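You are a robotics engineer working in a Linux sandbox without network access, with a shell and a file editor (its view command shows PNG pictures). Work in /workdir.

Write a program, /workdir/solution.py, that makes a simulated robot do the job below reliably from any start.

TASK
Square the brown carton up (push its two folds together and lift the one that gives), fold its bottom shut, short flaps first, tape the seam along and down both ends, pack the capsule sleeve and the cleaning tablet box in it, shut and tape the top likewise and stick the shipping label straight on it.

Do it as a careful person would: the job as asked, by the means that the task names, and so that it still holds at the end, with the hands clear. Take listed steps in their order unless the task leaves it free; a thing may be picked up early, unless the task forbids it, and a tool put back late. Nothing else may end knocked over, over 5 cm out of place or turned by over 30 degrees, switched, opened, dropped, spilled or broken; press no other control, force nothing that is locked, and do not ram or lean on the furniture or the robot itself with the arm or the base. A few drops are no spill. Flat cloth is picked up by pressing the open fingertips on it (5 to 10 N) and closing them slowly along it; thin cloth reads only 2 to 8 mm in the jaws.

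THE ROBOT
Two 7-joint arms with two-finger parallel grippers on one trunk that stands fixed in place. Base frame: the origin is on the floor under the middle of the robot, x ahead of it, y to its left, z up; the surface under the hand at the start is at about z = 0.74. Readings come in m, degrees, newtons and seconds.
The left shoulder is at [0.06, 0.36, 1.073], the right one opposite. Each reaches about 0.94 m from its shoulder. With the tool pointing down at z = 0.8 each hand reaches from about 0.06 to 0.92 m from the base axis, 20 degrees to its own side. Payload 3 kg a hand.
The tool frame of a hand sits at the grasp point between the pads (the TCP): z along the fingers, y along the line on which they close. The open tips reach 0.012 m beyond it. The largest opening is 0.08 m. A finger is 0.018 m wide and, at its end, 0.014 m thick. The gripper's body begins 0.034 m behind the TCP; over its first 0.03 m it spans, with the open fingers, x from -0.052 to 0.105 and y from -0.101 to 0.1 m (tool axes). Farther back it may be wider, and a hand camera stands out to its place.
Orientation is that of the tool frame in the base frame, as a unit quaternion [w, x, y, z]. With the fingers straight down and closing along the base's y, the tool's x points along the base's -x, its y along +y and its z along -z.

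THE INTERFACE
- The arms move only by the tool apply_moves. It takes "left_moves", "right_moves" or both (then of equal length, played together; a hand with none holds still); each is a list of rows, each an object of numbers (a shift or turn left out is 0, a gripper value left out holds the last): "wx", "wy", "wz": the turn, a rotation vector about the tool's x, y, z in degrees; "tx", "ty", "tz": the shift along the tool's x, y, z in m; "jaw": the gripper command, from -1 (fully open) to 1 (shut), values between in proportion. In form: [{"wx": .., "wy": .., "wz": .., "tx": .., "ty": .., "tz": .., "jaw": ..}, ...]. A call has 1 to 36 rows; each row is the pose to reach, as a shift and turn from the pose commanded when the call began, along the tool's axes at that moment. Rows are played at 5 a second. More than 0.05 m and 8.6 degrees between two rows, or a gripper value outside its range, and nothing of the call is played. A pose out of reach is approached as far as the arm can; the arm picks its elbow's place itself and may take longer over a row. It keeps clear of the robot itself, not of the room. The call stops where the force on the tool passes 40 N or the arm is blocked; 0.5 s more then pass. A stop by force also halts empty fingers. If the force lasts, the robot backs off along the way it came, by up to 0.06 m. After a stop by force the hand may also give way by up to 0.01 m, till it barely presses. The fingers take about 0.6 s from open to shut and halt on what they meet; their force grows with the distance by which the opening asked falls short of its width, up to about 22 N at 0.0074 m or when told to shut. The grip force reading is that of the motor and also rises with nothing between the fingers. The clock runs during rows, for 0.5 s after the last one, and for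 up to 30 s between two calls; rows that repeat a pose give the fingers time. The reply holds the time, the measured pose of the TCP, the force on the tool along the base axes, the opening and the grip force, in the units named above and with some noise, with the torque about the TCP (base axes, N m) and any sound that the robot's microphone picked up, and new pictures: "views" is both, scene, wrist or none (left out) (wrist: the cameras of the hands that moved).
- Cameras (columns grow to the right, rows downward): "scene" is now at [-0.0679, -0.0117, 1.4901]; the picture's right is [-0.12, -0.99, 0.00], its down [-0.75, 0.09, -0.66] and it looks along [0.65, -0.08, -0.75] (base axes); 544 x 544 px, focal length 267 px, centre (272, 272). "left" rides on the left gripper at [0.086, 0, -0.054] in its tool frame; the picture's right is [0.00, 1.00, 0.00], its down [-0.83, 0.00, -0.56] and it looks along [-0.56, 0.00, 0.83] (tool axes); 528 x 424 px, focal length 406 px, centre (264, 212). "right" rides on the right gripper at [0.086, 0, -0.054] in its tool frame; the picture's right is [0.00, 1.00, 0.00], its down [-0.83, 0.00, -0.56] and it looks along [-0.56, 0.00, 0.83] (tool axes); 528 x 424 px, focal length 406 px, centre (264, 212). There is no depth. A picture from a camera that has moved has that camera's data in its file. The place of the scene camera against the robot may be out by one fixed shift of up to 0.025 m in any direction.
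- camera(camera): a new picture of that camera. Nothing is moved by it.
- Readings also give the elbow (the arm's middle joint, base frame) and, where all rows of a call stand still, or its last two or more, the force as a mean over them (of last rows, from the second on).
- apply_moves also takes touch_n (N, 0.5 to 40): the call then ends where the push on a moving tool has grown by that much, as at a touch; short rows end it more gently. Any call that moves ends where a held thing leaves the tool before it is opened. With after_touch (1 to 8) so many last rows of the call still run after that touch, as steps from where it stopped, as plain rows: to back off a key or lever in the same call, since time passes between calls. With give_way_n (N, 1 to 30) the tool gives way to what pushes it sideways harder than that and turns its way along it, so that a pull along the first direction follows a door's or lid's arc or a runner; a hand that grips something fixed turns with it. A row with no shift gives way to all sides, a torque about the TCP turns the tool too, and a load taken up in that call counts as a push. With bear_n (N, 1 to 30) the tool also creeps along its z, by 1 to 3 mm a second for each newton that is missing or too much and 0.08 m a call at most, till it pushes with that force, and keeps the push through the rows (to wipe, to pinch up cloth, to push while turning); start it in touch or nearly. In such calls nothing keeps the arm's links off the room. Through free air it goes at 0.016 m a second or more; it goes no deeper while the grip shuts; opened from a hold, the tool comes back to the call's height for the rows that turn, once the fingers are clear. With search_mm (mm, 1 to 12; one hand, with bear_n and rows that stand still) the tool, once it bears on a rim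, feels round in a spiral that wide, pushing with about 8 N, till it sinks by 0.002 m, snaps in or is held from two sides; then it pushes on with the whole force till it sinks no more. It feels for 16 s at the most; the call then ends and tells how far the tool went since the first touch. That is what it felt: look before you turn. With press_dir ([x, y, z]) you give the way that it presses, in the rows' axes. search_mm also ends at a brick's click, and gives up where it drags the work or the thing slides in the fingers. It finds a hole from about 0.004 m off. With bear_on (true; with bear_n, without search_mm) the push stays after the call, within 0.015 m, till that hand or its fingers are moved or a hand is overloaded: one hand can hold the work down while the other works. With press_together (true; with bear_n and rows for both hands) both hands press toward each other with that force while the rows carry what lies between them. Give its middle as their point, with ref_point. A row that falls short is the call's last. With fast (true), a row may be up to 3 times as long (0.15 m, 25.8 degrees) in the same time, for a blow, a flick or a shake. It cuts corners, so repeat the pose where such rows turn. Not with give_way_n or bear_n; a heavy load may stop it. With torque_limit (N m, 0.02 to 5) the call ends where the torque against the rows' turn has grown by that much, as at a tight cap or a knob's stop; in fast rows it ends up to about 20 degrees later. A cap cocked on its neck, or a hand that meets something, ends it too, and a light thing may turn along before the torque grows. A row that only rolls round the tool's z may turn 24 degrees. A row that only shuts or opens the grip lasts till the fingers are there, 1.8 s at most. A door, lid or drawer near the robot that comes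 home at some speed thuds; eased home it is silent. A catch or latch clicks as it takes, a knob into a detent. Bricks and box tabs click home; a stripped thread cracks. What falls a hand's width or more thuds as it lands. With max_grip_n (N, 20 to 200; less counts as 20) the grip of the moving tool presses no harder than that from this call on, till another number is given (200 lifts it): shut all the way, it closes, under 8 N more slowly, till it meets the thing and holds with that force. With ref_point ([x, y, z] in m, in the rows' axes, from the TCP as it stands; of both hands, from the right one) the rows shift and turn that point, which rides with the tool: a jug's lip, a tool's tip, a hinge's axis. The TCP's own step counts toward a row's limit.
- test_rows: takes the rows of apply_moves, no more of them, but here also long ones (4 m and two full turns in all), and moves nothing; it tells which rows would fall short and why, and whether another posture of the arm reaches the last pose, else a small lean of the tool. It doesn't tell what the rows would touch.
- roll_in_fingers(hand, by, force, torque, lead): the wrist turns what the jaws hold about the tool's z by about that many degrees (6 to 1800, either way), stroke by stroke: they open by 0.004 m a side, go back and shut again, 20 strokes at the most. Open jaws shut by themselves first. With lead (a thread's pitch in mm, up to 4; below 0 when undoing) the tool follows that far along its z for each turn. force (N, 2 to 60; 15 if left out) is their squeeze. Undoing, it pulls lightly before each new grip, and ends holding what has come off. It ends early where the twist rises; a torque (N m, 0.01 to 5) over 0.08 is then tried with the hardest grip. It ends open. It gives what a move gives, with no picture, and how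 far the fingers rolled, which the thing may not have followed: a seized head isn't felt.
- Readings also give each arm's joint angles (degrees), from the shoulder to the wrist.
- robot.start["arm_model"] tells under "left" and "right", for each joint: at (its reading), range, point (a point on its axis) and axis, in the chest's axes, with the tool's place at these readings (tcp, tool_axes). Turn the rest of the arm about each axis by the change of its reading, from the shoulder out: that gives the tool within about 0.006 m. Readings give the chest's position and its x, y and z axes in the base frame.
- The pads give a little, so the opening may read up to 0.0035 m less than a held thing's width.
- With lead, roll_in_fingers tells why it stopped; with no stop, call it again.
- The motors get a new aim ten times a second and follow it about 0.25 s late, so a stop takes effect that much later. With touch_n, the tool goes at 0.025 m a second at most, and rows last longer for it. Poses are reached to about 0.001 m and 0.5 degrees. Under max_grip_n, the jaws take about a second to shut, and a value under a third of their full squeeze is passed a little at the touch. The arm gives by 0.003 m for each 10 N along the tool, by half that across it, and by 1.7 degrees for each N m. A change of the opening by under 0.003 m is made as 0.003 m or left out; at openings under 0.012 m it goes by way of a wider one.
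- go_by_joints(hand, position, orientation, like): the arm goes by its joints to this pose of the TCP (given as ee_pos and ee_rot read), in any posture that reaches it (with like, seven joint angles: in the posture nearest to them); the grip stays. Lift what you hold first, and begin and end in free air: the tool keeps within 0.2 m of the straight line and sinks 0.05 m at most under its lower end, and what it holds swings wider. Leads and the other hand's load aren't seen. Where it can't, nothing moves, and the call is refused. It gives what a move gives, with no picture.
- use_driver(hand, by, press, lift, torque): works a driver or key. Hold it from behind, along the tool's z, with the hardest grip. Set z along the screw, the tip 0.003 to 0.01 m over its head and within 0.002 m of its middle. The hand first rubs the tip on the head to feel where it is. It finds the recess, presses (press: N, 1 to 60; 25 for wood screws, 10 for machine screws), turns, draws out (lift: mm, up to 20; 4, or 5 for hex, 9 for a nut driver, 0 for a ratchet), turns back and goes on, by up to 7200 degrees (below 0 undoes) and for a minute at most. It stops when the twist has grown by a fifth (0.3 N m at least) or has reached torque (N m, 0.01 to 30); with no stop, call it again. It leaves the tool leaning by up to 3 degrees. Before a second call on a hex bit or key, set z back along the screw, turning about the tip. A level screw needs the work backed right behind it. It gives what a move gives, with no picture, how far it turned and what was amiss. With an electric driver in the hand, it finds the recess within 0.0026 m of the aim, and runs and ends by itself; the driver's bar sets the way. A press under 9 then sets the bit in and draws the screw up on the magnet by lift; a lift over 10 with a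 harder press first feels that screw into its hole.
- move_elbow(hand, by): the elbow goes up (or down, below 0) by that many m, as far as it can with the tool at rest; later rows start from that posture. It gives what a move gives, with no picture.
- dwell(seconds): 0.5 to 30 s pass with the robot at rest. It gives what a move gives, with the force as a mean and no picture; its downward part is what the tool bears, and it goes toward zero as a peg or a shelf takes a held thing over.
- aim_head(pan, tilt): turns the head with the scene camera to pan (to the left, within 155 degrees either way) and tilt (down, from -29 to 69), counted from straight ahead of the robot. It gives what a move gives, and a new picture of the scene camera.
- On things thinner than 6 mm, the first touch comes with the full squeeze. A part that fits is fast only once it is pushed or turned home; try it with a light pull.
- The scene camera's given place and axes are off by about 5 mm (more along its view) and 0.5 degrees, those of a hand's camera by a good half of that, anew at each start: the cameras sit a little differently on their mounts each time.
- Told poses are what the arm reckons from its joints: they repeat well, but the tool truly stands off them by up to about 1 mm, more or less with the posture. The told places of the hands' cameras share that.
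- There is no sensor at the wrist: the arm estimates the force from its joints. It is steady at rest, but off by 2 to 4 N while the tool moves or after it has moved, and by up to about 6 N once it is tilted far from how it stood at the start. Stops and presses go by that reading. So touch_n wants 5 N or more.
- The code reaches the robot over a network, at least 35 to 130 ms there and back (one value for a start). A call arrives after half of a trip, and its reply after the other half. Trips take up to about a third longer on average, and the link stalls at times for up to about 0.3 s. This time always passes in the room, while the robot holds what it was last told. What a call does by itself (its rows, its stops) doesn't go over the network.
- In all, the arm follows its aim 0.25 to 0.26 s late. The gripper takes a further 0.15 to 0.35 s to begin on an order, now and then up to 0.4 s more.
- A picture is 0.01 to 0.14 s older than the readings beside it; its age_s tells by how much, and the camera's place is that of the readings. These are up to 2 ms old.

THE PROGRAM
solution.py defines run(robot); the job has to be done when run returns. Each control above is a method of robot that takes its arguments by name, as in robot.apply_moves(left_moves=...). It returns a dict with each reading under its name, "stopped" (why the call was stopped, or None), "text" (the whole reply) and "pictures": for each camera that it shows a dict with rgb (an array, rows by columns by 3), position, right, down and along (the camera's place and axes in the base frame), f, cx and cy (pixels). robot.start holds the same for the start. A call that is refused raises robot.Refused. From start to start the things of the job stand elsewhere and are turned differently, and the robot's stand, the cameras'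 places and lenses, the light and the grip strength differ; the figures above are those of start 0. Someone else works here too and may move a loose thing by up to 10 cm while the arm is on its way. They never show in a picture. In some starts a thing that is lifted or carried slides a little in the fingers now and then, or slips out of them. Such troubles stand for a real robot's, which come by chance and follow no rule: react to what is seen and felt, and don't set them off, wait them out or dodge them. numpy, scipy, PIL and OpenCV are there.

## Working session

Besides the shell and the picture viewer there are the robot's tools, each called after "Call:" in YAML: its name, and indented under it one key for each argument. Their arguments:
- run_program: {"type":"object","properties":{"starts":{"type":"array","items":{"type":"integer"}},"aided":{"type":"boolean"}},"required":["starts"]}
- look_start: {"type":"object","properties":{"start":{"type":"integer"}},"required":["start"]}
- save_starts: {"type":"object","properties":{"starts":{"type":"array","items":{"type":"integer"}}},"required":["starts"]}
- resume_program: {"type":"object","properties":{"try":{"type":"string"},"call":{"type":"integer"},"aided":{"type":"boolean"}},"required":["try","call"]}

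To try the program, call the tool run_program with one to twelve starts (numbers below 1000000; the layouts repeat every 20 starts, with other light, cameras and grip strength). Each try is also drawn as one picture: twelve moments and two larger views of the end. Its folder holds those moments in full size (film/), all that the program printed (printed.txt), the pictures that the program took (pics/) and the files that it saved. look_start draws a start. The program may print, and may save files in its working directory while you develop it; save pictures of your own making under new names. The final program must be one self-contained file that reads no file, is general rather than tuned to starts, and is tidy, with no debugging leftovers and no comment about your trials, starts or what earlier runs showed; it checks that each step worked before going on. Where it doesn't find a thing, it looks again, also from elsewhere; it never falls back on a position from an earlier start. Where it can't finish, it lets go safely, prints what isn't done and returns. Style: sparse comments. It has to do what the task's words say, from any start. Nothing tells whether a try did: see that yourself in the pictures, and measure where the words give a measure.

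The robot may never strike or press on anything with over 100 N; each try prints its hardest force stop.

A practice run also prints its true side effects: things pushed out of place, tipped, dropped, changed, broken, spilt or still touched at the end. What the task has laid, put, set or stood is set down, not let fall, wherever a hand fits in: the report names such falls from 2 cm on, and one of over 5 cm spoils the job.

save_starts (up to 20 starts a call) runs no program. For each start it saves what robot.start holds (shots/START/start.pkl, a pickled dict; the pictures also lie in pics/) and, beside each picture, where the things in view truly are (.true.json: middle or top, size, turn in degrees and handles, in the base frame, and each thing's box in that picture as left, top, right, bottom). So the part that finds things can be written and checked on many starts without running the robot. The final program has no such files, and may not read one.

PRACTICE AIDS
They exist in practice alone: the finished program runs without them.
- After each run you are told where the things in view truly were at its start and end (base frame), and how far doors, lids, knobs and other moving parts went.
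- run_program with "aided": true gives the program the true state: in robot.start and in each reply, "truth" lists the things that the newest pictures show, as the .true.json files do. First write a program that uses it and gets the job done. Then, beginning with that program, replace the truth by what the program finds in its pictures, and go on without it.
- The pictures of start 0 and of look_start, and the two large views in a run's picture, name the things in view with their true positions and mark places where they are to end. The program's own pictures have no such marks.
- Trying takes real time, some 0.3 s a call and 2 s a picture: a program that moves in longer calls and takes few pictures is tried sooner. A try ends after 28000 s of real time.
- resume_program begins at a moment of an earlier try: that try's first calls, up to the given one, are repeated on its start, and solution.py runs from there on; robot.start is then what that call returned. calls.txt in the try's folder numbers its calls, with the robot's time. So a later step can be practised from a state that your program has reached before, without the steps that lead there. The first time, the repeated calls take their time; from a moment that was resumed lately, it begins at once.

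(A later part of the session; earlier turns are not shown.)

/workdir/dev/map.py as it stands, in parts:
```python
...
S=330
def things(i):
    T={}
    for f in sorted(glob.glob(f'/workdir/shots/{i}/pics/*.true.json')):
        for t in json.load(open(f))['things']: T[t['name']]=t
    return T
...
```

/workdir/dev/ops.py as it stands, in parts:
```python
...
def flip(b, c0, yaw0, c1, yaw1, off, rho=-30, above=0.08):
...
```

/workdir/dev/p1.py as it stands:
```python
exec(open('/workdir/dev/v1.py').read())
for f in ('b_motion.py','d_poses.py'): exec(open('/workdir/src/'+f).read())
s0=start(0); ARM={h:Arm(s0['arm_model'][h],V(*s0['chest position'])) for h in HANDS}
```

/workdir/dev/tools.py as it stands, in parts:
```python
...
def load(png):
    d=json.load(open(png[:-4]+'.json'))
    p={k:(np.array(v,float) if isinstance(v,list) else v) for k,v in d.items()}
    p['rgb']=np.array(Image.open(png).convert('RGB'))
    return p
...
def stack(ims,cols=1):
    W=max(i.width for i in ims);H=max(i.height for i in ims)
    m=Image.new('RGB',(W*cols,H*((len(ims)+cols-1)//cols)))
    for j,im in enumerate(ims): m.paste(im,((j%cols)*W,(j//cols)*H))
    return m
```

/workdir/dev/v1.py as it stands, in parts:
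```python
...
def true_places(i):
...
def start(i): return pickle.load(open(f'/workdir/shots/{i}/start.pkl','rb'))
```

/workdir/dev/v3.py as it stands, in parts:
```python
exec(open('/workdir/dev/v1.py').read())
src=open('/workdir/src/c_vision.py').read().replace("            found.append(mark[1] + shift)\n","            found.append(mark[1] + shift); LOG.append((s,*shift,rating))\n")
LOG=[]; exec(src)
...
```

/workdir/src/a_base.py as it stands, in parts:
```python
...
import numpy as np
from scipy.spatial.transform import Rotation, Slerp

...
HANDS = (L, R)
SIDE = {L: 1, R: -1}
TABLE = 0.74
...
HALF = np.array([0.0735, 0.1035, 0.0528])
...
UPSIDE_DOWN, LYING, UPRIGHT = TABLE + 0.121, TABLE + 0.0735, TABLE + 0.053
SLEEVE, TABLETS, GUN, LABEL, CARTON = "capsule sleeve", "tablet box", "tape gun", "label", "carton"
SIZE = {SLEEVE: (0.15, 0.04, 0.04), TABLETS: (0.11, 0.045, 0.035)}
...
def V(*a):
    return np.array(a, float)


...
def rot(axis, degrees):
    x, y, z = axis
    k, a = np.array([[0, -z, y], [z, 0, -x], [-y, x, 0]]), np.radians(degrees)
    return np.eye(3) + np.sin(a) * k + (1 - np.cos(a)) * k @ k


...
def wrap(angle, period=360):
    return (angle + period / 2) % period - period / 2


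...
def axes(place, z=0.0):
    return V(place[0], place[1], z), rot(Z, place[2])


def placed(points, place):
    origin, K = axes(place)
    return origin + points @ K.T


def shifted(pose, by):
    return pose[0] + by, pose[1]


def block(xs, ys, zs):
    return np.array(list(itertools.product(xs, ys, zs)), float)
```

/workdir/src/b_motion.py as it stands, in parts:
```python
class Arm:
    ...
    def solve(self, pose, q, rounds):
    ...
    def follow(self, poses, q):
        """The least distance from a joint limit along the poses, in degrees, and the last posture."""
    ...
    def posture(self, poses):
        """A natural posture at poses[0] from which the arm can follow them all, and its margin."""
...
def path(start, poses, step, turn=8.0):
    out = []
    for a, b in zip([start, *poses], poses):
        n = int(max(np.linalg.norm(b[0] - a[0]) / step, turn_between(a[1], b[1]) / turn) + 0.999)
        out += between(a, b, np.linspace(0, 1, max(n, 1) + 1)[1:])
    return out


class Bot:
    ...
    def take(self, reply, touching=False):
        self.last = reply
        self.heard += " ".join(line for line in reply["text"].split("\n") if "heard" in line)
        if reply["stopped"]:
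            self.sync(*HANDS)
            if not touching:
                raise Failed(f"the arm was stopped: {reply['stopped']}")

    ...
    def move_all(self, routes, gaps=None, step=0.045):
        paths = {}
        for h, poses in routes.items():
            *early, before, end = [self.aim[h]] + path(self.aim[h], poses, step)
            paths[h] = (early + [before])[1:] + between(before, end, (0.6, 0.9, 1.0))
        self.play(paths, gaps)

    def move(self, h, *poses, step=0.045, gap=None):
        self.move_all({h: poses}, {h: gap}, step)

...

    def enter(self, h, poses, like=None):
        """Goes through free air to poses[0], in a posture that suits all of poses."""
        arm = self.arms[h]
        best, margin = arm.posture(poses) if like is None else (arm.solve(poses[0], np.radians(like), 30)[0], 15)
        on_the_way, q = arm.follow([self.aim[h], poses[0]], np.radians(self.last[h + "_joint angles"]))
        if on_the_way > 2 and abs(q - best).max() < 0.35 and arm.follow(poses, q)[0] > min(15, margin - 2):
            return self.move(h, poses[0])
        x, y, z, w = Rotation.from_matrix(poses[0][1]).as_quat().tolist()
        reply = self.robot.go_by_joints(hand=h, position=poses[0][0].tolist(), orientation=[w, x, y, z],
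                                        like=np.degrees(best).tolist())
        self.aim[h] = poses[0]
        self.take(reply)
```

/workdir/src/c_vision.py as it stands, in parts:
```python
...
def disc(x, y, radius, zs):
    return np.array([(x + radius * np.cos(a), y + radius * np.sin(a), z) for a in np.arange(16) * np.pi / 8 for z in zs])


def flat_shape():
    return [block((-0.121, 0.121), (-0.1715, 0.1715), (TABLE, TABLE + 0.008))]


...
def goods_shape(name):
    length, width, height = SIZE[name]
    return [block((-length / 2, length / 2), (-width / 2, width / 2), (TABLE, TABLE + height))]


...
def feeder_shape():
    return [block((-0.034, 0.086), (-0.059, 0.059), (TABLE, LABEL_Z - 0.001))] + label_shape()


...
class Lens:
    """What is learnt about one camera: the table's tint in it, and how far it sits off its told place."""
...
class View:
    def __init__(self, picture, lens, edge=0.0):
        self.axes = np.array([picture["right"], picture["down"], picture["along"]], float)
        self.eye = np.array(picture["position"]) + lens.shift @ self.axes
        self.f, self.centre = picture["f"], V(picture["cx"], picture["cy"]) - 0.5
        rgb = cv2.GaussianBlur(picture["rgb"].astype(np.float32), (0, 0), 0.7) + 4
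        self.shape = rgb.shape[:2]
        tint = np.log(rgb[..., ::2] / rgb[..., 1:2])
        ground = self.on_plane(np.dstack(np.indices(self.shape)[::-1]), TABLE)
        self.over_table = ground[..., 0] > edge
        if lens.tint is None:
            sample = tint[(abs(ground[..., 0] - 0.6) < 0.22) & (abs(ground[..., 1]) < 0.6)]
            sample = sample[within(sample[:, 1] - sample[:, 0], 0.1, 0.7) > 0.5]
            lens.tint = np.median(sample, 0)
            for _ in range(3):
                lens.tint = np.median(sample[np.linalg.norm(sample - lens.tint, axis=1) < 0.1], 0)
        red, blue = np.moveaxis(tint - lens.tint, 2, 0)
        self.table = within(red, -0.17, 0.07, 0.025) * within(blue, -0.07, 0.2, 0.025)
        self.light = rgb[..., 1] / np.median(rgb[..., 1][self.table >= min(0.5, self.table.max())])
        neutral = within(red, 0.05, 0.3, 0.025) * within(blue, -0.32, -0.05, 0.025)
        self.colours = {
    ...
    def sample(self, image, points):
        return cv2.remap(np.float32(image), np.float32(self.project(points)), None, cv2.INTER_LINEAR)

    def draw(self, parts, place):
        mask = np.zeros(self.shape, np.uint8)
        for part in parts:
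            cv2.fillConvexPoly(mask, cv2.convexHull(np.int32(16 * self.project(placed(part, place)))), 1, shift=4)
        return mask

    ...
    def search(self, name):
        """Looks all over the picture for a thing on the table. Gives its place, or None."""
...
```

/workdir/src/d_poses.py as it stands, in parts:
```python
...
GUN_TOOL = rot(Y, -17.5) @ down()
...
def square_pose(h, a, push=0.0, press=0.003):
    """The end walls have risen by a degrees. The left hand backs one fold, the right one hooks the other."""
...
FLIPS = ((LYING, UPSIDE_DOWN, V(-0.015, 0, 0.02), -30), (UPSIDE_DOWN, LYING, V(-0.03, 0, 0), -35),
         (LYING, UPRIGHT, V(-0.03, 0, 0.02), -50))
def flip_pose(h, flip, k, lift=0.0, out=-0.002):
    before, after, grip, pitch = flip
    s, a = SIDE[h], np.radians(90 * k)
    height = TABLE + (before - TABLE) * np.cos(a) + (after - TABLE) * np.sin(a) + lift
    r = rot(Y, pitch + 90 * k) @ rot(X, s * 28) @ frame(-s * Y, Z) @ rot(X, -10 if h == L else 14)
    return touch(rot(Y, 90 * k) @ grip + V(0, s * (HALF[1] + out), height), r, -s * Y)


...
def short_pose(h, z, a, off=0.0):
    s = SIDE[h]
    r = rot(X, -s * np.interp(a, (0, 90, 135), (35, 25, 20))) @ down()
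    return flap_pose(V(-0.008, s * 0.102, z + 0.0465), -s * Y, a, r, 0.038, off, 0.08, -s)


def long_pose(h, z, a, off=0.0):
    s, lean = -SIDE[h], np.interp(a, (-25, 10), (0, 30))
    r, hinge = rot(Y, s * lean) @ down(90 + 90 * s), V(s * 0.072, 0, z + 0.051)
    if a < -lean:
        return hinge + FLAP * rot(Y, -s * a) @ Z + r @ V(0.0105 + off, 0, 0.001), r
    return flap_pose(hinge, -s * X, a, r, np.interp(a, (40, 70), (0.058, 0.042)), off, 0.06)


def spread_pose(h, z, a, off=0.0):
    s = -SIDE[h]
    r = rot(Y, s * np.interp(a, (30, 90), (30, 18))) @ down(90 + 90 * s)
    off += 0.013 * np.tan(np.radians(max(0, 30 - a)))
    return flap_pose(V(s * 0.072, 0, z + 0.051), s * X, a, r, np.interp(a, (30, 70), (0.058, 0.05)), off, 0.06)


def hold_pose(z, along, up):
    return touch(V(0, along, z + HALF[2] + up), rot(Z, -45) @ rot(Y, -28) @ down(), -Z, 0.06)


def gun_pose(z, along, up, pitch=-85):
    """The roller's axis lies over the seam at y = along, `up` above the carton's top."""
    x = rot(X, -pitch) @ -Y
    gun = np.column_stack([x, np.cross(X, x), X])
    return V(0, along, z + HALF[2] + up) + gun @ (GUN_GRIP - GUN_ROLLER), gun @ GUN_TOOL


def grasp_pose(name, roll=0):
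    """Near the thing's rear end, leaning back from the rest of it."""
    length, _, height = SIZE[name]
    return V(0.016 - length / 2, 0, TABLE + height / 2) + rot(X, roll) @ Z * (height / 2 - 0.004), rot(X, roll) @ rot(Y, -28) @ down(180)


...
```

```bash
cd /workdir; python - <<'E'
s=open('src/a_base.py').read().replace("from scipy.spatial","from scipy import ndimage\nfrom scipy.spatial"); open('src/a_base.py','w').write(s)
s=open('src/b_motion.py').read()
a=s.index("    def enter(")
s=s[:a]+'''    def enter(self, routes, gaps=None, like=None):
        """Takes each hand through free air to the first of its poses, in a posture that suits them all."""
        postures = {}
        for h, poses in routes.items():
            arm = self.arms[h]
            best, margin = arm.posture(poses) if like is None else (arm.solve(poses[0], np.radians(like), 30)[0], 15)
            on_the_way, q = arm.follow([self.aim[h], poses[0]], np.radians(self.last[h + "_joint angles"]))
            if on_the_way < 2 or abs(q - best).max() > 0.35 or arm.follow(poses, q)[0] < min(15, margin - 2):
                postures[h] = np.degrees(best).tolist()
        if not postures:
            return self.move_all({h: poses[:1] for h, poses in routes.items()}, gaps)
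        for h, ((p, r), *_) in routes.items():
            if h in postures:
                x, y, z, w = Rotation.from_matrix(r).as_quat().tolist()
                reply = self.robot.go_by_joints(hand=h, position=p.tolist(), orientation=[w, x, y, z], like=postures[h])
                self.aim[h] = p, r
                self.take(reply)
            else:
                self.move(h, (p, r), gap=(gaps or {}).get(h))


'''
open('src/b_motion.py','w').write(s)
s=open('src/d_poses.py').read()
s=s.replace('''def grasp_pose''','''def gun_detour(z):
    """From the right, behind the hand that holds the flaps, to the left end wall."""
    top = z + HALF[2]
    return [(V(0.125, -0.28, top + 0.2), rot(Y, 48) @ GUN_TOOL), (V(0.11, 0.05, top + 0.2), rot(Y, 48) @ GUN_TOOL),
            (V(0.05, 0.15, top + 0.22), rot(Y, 75) @ GUN_TOOL), gun_pose(z, 0.15, 0.03), gun_pose(z, 0.138, -0.05)]


def grasp_pose''')
open('src/d_poses.py','w').write(s)
E
cat > src/e_plan.py <<'E'
HAND_POINTS = np.vstack([block((-0.022, 0.022), np.linspace(-0.1, 0.1, 7), (-0.036, -0.07, -0.11)),
                         block((0.05, 0.08, 0.108), (-0.013, 0.013), (-0.05, -0.082)),
                         block([-0.052], (-0.016, 0.016), (-0.043, -0.08)), disc(0, 0, 0.05, (-0.15, -0.22))[::3]])
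CORNER, CELL, CELLS = V(0.15, -0.75, TABLE), 0.01, (80, 140, 32)
GRID = CORNER + CELL * np.moveaxis(np.indices(CELLS), 0, -1)
BODIES = {GUN: [block((-0.06, 0.09), (-0.012, 0.015), (TABLE, TABLE + 0.045)), disc(0.13, 0.026, 0.054, (TABLE, TABLE + 0.058)),
                block((0.17, 0.247), (-0.045, -0.005), (TABLE, TABLE + 0.058))],
          LABEL: feeder_shape(), CARTON: flat_shape(), **{name: goods_shape(name) for name in SIZE}}


def hand_points(poses, gap=0.0):
    points = np.vstack([HAND_POINTS, block((-0.009, 0.009), (-gap / 2 - 0.014, gap / 2 + 0.014), (0.012, -0.015))])
    return np.vstack([p + points @ r.T for p, r in poses])


def filled(corners, step=0.04):
    low, high = corners.min(0), corners.max(0)
    return block(*(np.linspace(a, b, int((b - a) / step) + 2) for a, b in zip(low, high)))


def solid(parts, place):
    taken = np.zeros(CELLS, bool)
    for part in parts:
        outline, foot = np.int32(16 * (placed(part, place) - CORNER)[:, 1::-1] / CELL), np.zeros(CELLS[:2], np.uint8)
        cv2.fillConvexPoly(foot, cv2.convexHull(outline), 1, shift=4)
        taken |= (foot[..., None] > 0) & (GRID[..., 2] <= part[:, 2].max())
    return taken


def traced(points):
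    taken, cells = np.zeros(CELLS, bool), np.int32(np.round((points - CORNER) / CELL))
    taken[tuple(cells[np.all((cells >= 0) & (cells < CELLS), axis=1)].T)] = True
    return taken


class Room:
    """Tells how far points keep from the cells that are taken."""

    def __init__(self, *taken):
        taken = np.any(taken, axis=0)
        self.distance = CELL * (ndimage.distance_transform_edt(~taken) - ndimage.distance_transform_edt(taken))

    def clearance(self, points):
        return ndimage.map_coordinates(self.distance, ((points - CORNER) / CELL).T, order=1, mode="nearest").min()


def clutter(views, places):
    """The cells taken by things that are not part of the job. These are taken to rise backward from their foot."""
    ground, bare, covered = GRID[:, :, 0], np.zeros(CELLS[:2], bool), np.zeros(CELLS[:2], bool)
    for view in views:
        known = np.any([view.draw(BODIES[name], place) for name, place in places.items()], axis=0)
        in_sight = (cv2.dilate(np.uint8(known), np.ones((15, 15))) == 0) & view.over_table & ~view.fingers
        bare |= view.sample(view.table * view.over_table, ground) > 0.5
        covered |= view.sample(in_sight, ground) > 0.99
    covered = ndimage.binary_closing(ndimage.binary_opening(covered & ~bare, np.ones((2, 2))), np.ones((1, 19))) & ~bare
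    height = np.zeros(CELLS[:2])
    for i in range(1, CELLS[0]):
        height[i] = covered[i] * np.clip(height[i - 1] + 1.4 * CELL, 0.025, 0.27)
    return covered[..., None] & (GRID[..., 2] - TABLE <= height[..., None])


def part_way(a, b, k):
    return np.asarray(a) + (np.asarray(b) - a) * k


def lying_place(bench):
    return V(bench[0] + 0.025, bench[1], 0)


def squaring_sweep(flat):
    hands = hand_points([square_pose(h, a, -0.012 * (a < 5)) for h in HANDS for a in (2, 20, 45, 70, 105)], 0.02)
    return placed(np.vstack([hands, filled(block((-0.121, 0.121), (-0.17, 0.17), [TABLE + 0.005]))]), flat)


def flip_sweep(flip):
    """The points that the hands and the carton take up in a quarter turn, for several shares of it."""
    before, after = flip[:2]
    body = filled(block((-0.121, 0.121), (-HALF[1], HALF[1]), (-0.07, 0.07)), 0.07)
    if before != LYING:
        body = body[body[:, 0] > -0.07] @ rot(Y, 90).T
    elif after == UPRIGHT:
        body = body[body[:, 0] < 0.07]
    sweep = {}
    for k in (0, 0.3, 0.7, 1):
        poses = [flip_pose(h, flip, k, 0.01 * (0 < k < 1), out) for h in HANDS for out in ([0] if 0 < k < 1 else (0, 0.022))]
        height = TABLE + (before - TABLE) * np.cos(k * np.pi / 2) + (after - TABLE) * np.sin(k * np.pi / 2)
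        sweep[k] = np.vstack([hand_points(poses), body @ rot(Y, 90 * k).T + height * Z])
    return sweep


FLIP_SWEEPS = [flip_sweep(flip) for flip in FLIPS]
BENCH_SWEEP = np.vstack([
    hand_points([short_pose(h, UPRIGHT, a, 0.015 * (a == 0)) for h in HANDS for a in (0, 60, 100, 139)], 0.08),
    hand_points([long_pose(h, UPRIGHT, a) for h in HANDS for a in (-80, -10, 30, 92)], 0.06),
    hand_points([spread_pose(h, UPRIGHT, a) for h in HANDS for a in (60, 115)], 0.06),
    hand_points([hold_pose(UPRIGHT, y, 0) for y in (-0.065, 0.04)] + [gun_pose(UPRIGHT, 0.138, -0.05)]),
    filled(block((-0.03, 0.03), (0.1, 0.18), (UPRIGHT - 0.01, UPRIGHT + 0.05)))])
OPEN_CARTON = [block((-0.14, 0.14), (-HALF[1], HALF[1]), (TABLE, UPRIGHT + 0.09)),
               block((-HALF[0], HALF[0]), (-0.11, 0.11), (TABLE, UPRIGHT + 0.12))]


def turning_sweep(number, start, end):
    return np.vstack([placed(points, part_way(start, end, k)) for k, points in FLIP_SWEEPS[number].items()])


def bench_sweep(bench):
    lying = lying_place(bench)
    return np.vstack([placed(BENCH_SWEEP, bench), turning_sweep(1, bench, lying), turning_sweep(2, lying, bench)])


def opening_sweep(start, flat, bench):
    outline = filled(block((-0.121, 0.121), (-0.17, 0.17), [TABLE + 0.005]))
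    slide = [placed(outline, part_way(start, flat, k)) for k in (0.5, 0.75)] if np.any(start != flat) else []
    return np.vstack([squaring_sweep(flat), turning_sweep(0, flat, bench), *slide])


def lack(room, points, wanted=0.025):
    return max(0.0, wanted - room.clearance(points))


def choose_bench(fixed, goods, edge):
    """Where the carton stands to be shut: the right arm must reach behind its left end, and not be folded up."""
    def cost(bench):
        x, y, yaw = bench
        sweep = bench_sweep(bench)
        stretch = max(0, x - 0.43 + 0.7 * (y + 0.085))
        return (lack(fixed, sweep) + 0.1 * lack(goods, sweep) + 0.6 * stretch + 0.3 * max(0, 0.43 - x)
                + max(0, edge + 0.095 - x) + 0.0004 * abs(yaw + 2) + 0.02 * abs(y + 0.1))

    return min(block(np.arange(0.42, 0.47, 0.005), np.arange(-0.17, -0.045, 0.01), (-8, -5, -2, 1, 4)), key=cost)


def choose_flat(fixed, goods, edge, start, bench):
    """Where the flat carton is squared up: where it lies, if there is room and the elbows allow it."""
    def cost(flat):
        x, y, yaw = flat
        sweep = opening_sweep(start, flat, bench)
        folded = max(0, 0.405 + 0.0045 * abs(yaw - 2 + 40 * min(0, y)) - x)
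        overhang = max(0, edge + 0.085 + 0.0017 * abs(yaw) - x)
        moved = 0.003 * np.any(flat != start) + 0.02 * np.linalg.norm((flat - start) * (1, 1, 0.002))
        return lack(fixed, sweep) + 0.1 * lack(goods, sweep, 0.015) + 0.3 * folded + overhang + 0.3 * max(0, y - 0.04) + moved

    return min([start, *block(np.arange(0.4, 0.505, 0.015), np.arange(-0.18, 0.07, 0.015), range(-15, 21, 5))], key=cost)


def grasp_points(name, roll):
    pose = grasp_pose(name, roll)
    return hand_points([pose, shifted(pose, 0.05 * Z)], SIZE[name][1] + 0.022)


def grasps(name, place, room):
    """The ways to take a thing, the roomiest first: (lack of room, hand, its place seen from the held end, roll)."""
    ways = [(lack(room, placed(grasp_points(name, roll), end), 0.02) + 0.0003 * abs(roll) + 0.03 * max(0, -SIDE[h] * (end[1] + 0.08)),
             h, end, roll) for end in (place, place + V(0, 0, 180)) for roll in (0, 14, -14) for h in HANDS]
    return sorted(ways, key=lambda way: way[0])


def parking_places(name, h, start, others, later, swept, edge):
    """Places out of the carton's way from which this hand can take the thing again, the best first."""
    body, hand = filled(BODIES[name][0], 0.03), grasp_points(name, 0)
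    rated = []
    for place in block(np.arange(0.3, 0.76, 0.02), SIDE[h] * np.arange(-0.16, 0.45, 0.02), range(-180, 180, 30)):
        points = placed(body, place)
        if points[:, 0].min() > edge + 0.015 and others.clearance(points) > 0.01:
            cost = lack(swept, points, 0.03) + lack(others, points) + lack(later, placed(hand, place), 0.03)
            rated.append((cost + 0.01 * np.linalg.norm(place[:2] - start[:2]) + 2e-5 * abs(wrap(place[2] - start[2])), place))
    return [place for _, place in sorted(rated, key=lambda item: item[0])]


E
python - <<'E'
s=open('/workdir/src/c_vision.py').read()
s=s.replace("        self.over_table = ground[..., 0] > edge\n","""        self.over_table = ground[..., 0] > edge
        self.fingers = np.zeros(self.shape, bool)
        self.fingers[305:, :140] = self.fingers[305:, -140:] = self.shape[0] < self.shape[1]
""")
open('/workdir/src/c_vision.py','w').write(s)
E
cat > dev/p5.py <<'E'
exec(open('/workdir/dev/p1.py').read()); exec(open('/workdir/src/e_plan.py').read())
EDGE=dict(zip(range(20),[.29,.34,.24,.29,.34,.29,.29,.24,.34,.24,.29,.29,.34,.24,.29,.24,.29,.29,.34,.34]))
ims=[]
for i in map(int,sys.argv[2:]):
    P=true_places(i+20); P.update(true_places(i)); s=start(i); pic=s['pictures']['scene']; lens=Lens(); v=View(pic,lens,0.2); t0=time.time()
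    d=np.mean([P[n][:2]-v.search(n)[:2] for n in (CARTON,GUN,SLEEVE) if n in P],0); lens.shift=v.axes@V(*d,0); v=View(pic,lens,EDGE[i])
    for n in (CARTON,GUN): P.setdefault(n,v.search(n))
    edge=EDGE[i]; junk=clutter([v],P); S={n:solid(BODIES[n],P[n]) for n in P}
    fixed=Room(junk,S[GUN],S[LABEL]); goods=Room(S[SLEEVE],S[TABLETS])
    bench=choose_bench(fixed,goods,edge); flat=choose_flat(fixed,goods,edge,P[CARTON],bench)
    bs,os_=bench_sweep(bench),opening_sweep(P[CARTON],flat,bench); swept=Room(traced(np.vstack([bs,os_])))
    out=f'{i:2d} B{bench} {fixed.clearance(bs)*1000:3.0f} F{P[CARTON]}'+(f'>{flat}' if np.any(flat!=P[CARTON]) else '')+f' {fixed.clearance(os_)*1000:3.0f}'
    im=np.full((*CELLS[:2],3),230,np.uint8); im[traced(np.vstack([bs,os_]))[:,:,:7].any(2)]=(255,220,150); im[junk.any(2)]=120
    for n,c in ((GUN,(200,0,0)),(LABEL,(0,0,0)),(SLEEVE,(150,0,200)),(TABLETS,(0,100,255))): im[S[n].any(2)]=c
    for n in SIZE:
        o=[k for k in SIZE if k!=n][0]
        later=Room(junk,S[GUN],S[LABEL],S[o],solid(OPEN_CARTON,bench)); others=Room(junk,S[GUN],S[LABEL],S[o],S[CARTON])
        c=swept.clearance(placed(filled(BODIES[n][0],.03),P[n])); g=grasps(n,P[n],later)[0]
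        out+=f' |{n[:3]} {c*1000:.0f} {g[0]*1000:.0f}'
        if c<0.012 or g[0]>0.01:
            g=grasps(n,P[n],others)[0]; pp=parking_places(n,g[1],g[2],others,later,swept,edge)[0]
            S[n]=solid(BODIES[n],pp); im[S[n].any(2)]=(0,170,0)
            out+=f' park({g[0]*1000:.0f},{g[1][0]},{g[3]}) {pp} {swept.clearance(placed(filled(BODIES[n][0],.03),pp))*1000:.0f} {later.clearance(placed(grasp_points(n,0),pp))*1000:.0f}'
    print(out,'%.0fs'%(time.time()-t0),flush=True)
    im[int((edge-.15)/.01)]=0; ims.append(cv2.resize(im[::-1,::-1],None,fx=2.8,fy=2.8,interpolation=cv2.INTER_NEAREST))
pickle.dump(ims,open(sys.argv[1],'wb'))
E
python - <<'E'
import sys; sys.path.insert(0,'/workdir/dev')
from map import things
print([(i,round(things(i).get('long dark post',things(i).get('short pale post',{'centre':[0]}))['centre'][0]-.325,3)) for i in range(20)])
print([(n,t.get('size'),t.get('foot_top_z')) for i in (2,7) for n,t in things(i).items() if 'shirt' in n.lower()])
E
```

```text
[(0, 0.29), (1, 0.24), (2, 0.24), (3, 0.29), (4, 0.29), (5, 0.29), (6, 0.24), (7, 0.24), (8, 0.29), (9, 0.24), (10, 0.29), (11, 0.29), (12, 0.34), (13, 0.24), (14, 0.29), (15, 0.24), (16, 0.34), (17, 0.29), (18, 0.34), (19, 0.34)]
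[('folded orange t-shirt', [0.189, 0.229, 0.021], [0.779, 0.804]), ('folded orange t-shirt', [0.189, 0.229, 0.021], [0.779, 0.804])]
```

```bash
cd /workdir; sed -i 's/^EDGE=.*/EDGE=[.29,.24,.24,.29,.29,.29,.24,.24,.29,.24,.29,.29,.34,.24,.29,.24,.34,.29,.34,.34]/' dev/p5.py; export OMP_NUM_THREADS=1; (python dev/p5.py /tmp/a.pk 0 1 2 3 4 5 6 7 8 9 > /tmp/a.txt & python dev/p5.py /tmp/b.pk 10 11 12 13 14 15 16 17 18 19 > /tmp/b.txt; wait); cat /tmp/a.txt /tmp/b.txt | sed 's/  */ /g; s/\[ /[/g; s/ \]/]/g'; python - <<'E'
import sys,pickle; sys.path.insert(0,'dev')
from tools import *
stack([Image.fromarray(np.pad(i,((2,2),(2,2),(0,0)))) for i in pickle.load(open('/tmp/a.pk','rb'))+pickle.load(open('/tmp/b.pk','rb'))],4).save('pics/m.png')
E
```

```text
 0 B[0.43 -0.16 -2.] 11 F[0.424 -0.172 -5.143]>[0.43 -0.165 5.] 20 |cap 70 4 |tab 44 6 3s
 1 B[0.425 -0.05 1.] 6 F[0.419 0.007 22.225]>[0.49 -0.015 20.] 16 |cap 0 7 park(0,l,0) [0.64 0.18 120.] 54 30 |tab 9 11 park(0,r,0) [0.66 -0.44 150.] 67 31 4s
 2 B[0.44 -0.17 -2.] 18 F[0.408 -0.268 6.911]>[0.475 -0.18 20.] 20 |cap -5 4 park(0,l,0) [0.7 0.12 -30.] 75 39 |tab 3 10 park(1,r,0) [0.3 0.12 90.] 32 34 4s
 3 B[0.44 -0.1 1.] -18 F[0.438 0.013 -27.]>[0.46 -0.06 5.] -17 |cap 27 25 park(2,l,0) [0.52 0.44 -60.] 125 48 |tab -1 32 park(0,r,0) [0.72 -0.34 -90.] 109 35 4s
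 4 B[0.42 -0.11 -5.] 15 F[0.427 -0.077 15.154]>[0.43 -0.075 10.] 24 |cap -7 0 park(0,l,0) [0.44 0.28 0.] 41 110 |tab 25 22 park(0,r,0) [0.68 -0.2 90.] 76 31 4s
 5 B[0.43 -0.11 -2.] 26 F[0.431 -0.216 5.711]>[0.445 -0.135 0.] 30 |cap -10 52 park(0,l,0) [0.46 0.22 -180.] 40 30 |tab 34 37 park(0,r,0) [0.66 -0.36 -60.] 44 32 4s
 6 B[0.43 -0.13 -2.] 32 F[0.38 -0.164 -15.709]>[0.43 -0.135 5.] 25 |cap 20 2 |tab 5 53 park(2,r,0) [0.3 -0.44 -90.] 32 50 3s
 7 B[0.43 -0.12 -2.] 11 F[0.399 -0.158 10.972]>[0.46 -0.12 -15.] 11 |cap -3 3 park(0,l,0) [0.66 0.18 -90.] 62 41 |tab 22 0 3s
 8 B[0.44 -0.1 -2.] -35 F[0.395 -0.041 -8.616]>[0.415 -0.105 5.] -28 |cap 12 35 park(0,l,0) [0.38 0.4 -180.] 157 39 |tab 76 5 3s
 9 B[0.43 -0.11 4.] 17 F[0.395 -0.12 0.]>[0.4 -0.075 5.] 22 |cap 8 38 park(0,l,0) [0.44 0.26 -90.] 30 33 |tab 10 40 park(0,r,0) [0.74 -0.44 90.] 135 35 3s
10 B[0.435 -0.1 -2.] 18 F[0.445 -0.12 0.] 24 |cap -4 16 park(0,l,0) [0.44 0.22 0.] 31 106 |tab 34 62 park(2,r,0) [0.74 -0.42 120.] 114 42 4s
11 B[0.435 -0.15 -2.] 18 F[0.445 -0.17 0.]>[0.43 -0.15 5.] 30 |cap 22 1 |tab 30 41 park(3,r,0) [0.66 -0.3 60.] 44 22 3s
12 B[0.44 -0.1 -2.] 33 F[0.503 -0.049 9.841] 42 |cap 37 0 |tab 26 7 3s
13 B[0.44 -0.12 -2.] 11 F[0.379 -0.113 -10.408]>[0.49 -0.12 15.] 19 |cap 12 35 park(0,l,0) [0.34 0.22 60.] 33 67 |tab 6 0 park(0,r,0) [0.72 -0.4 90.] 107 31 4s
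14 B[0.43 -0.1 -2.] 18 F[0.445 -0.12 0.] 24 |cap 57 0 |tab 13 10 3s
15 B[0.44 -0.14 -2.] 6 F[0.382 -0.158 -9.744]>[0.46 -0.15 20.] -9 |cap 10 7 park(0,l,0) [0.64 0.18 120.] 64 36 |tab -2 34 park(0,r,0) [0.68 -0.44 120.] 65 29 4s
16 B[0.435 -0.09 -2.] -34 F[0.479 -0.055 -19.885]>[0.49 -0.075 -10.] -32 |cap 47 8 |tab 35 24 park(3,r,0) [0.7 -0.22 -120.] 69 30 3s
17 B[0.43 -0.11 -2.] 25 F[0.427 -0.127 1.146]>[0.415 -0.09 5.] 27 |cap 14 0 |tab 40 35 park(0,r,0) [0.36 -0.44 -60.] 28 40 3sTraceback (most recent call last):
  File "/workdir/dev/p5.py", line 6, in <module>
    d=np.mean([P[n][:2]-v.search(n)[:2] for n in (CARTON,GUN,SLEEVE) if n in P],0); lens.shift=v.axes@V(*d,0); v=View(pic,lens,EDGE[i])
                        ~~~~~~~~~~~^^^^
TypeError: 'NoneType' object is not subscriptable
Traceback (most recent call last):
  File "<stdin>", line 3, in <module>
FileNotFoundError: [Errno 2] No such file or directory: '/tmp/b.pk'
```

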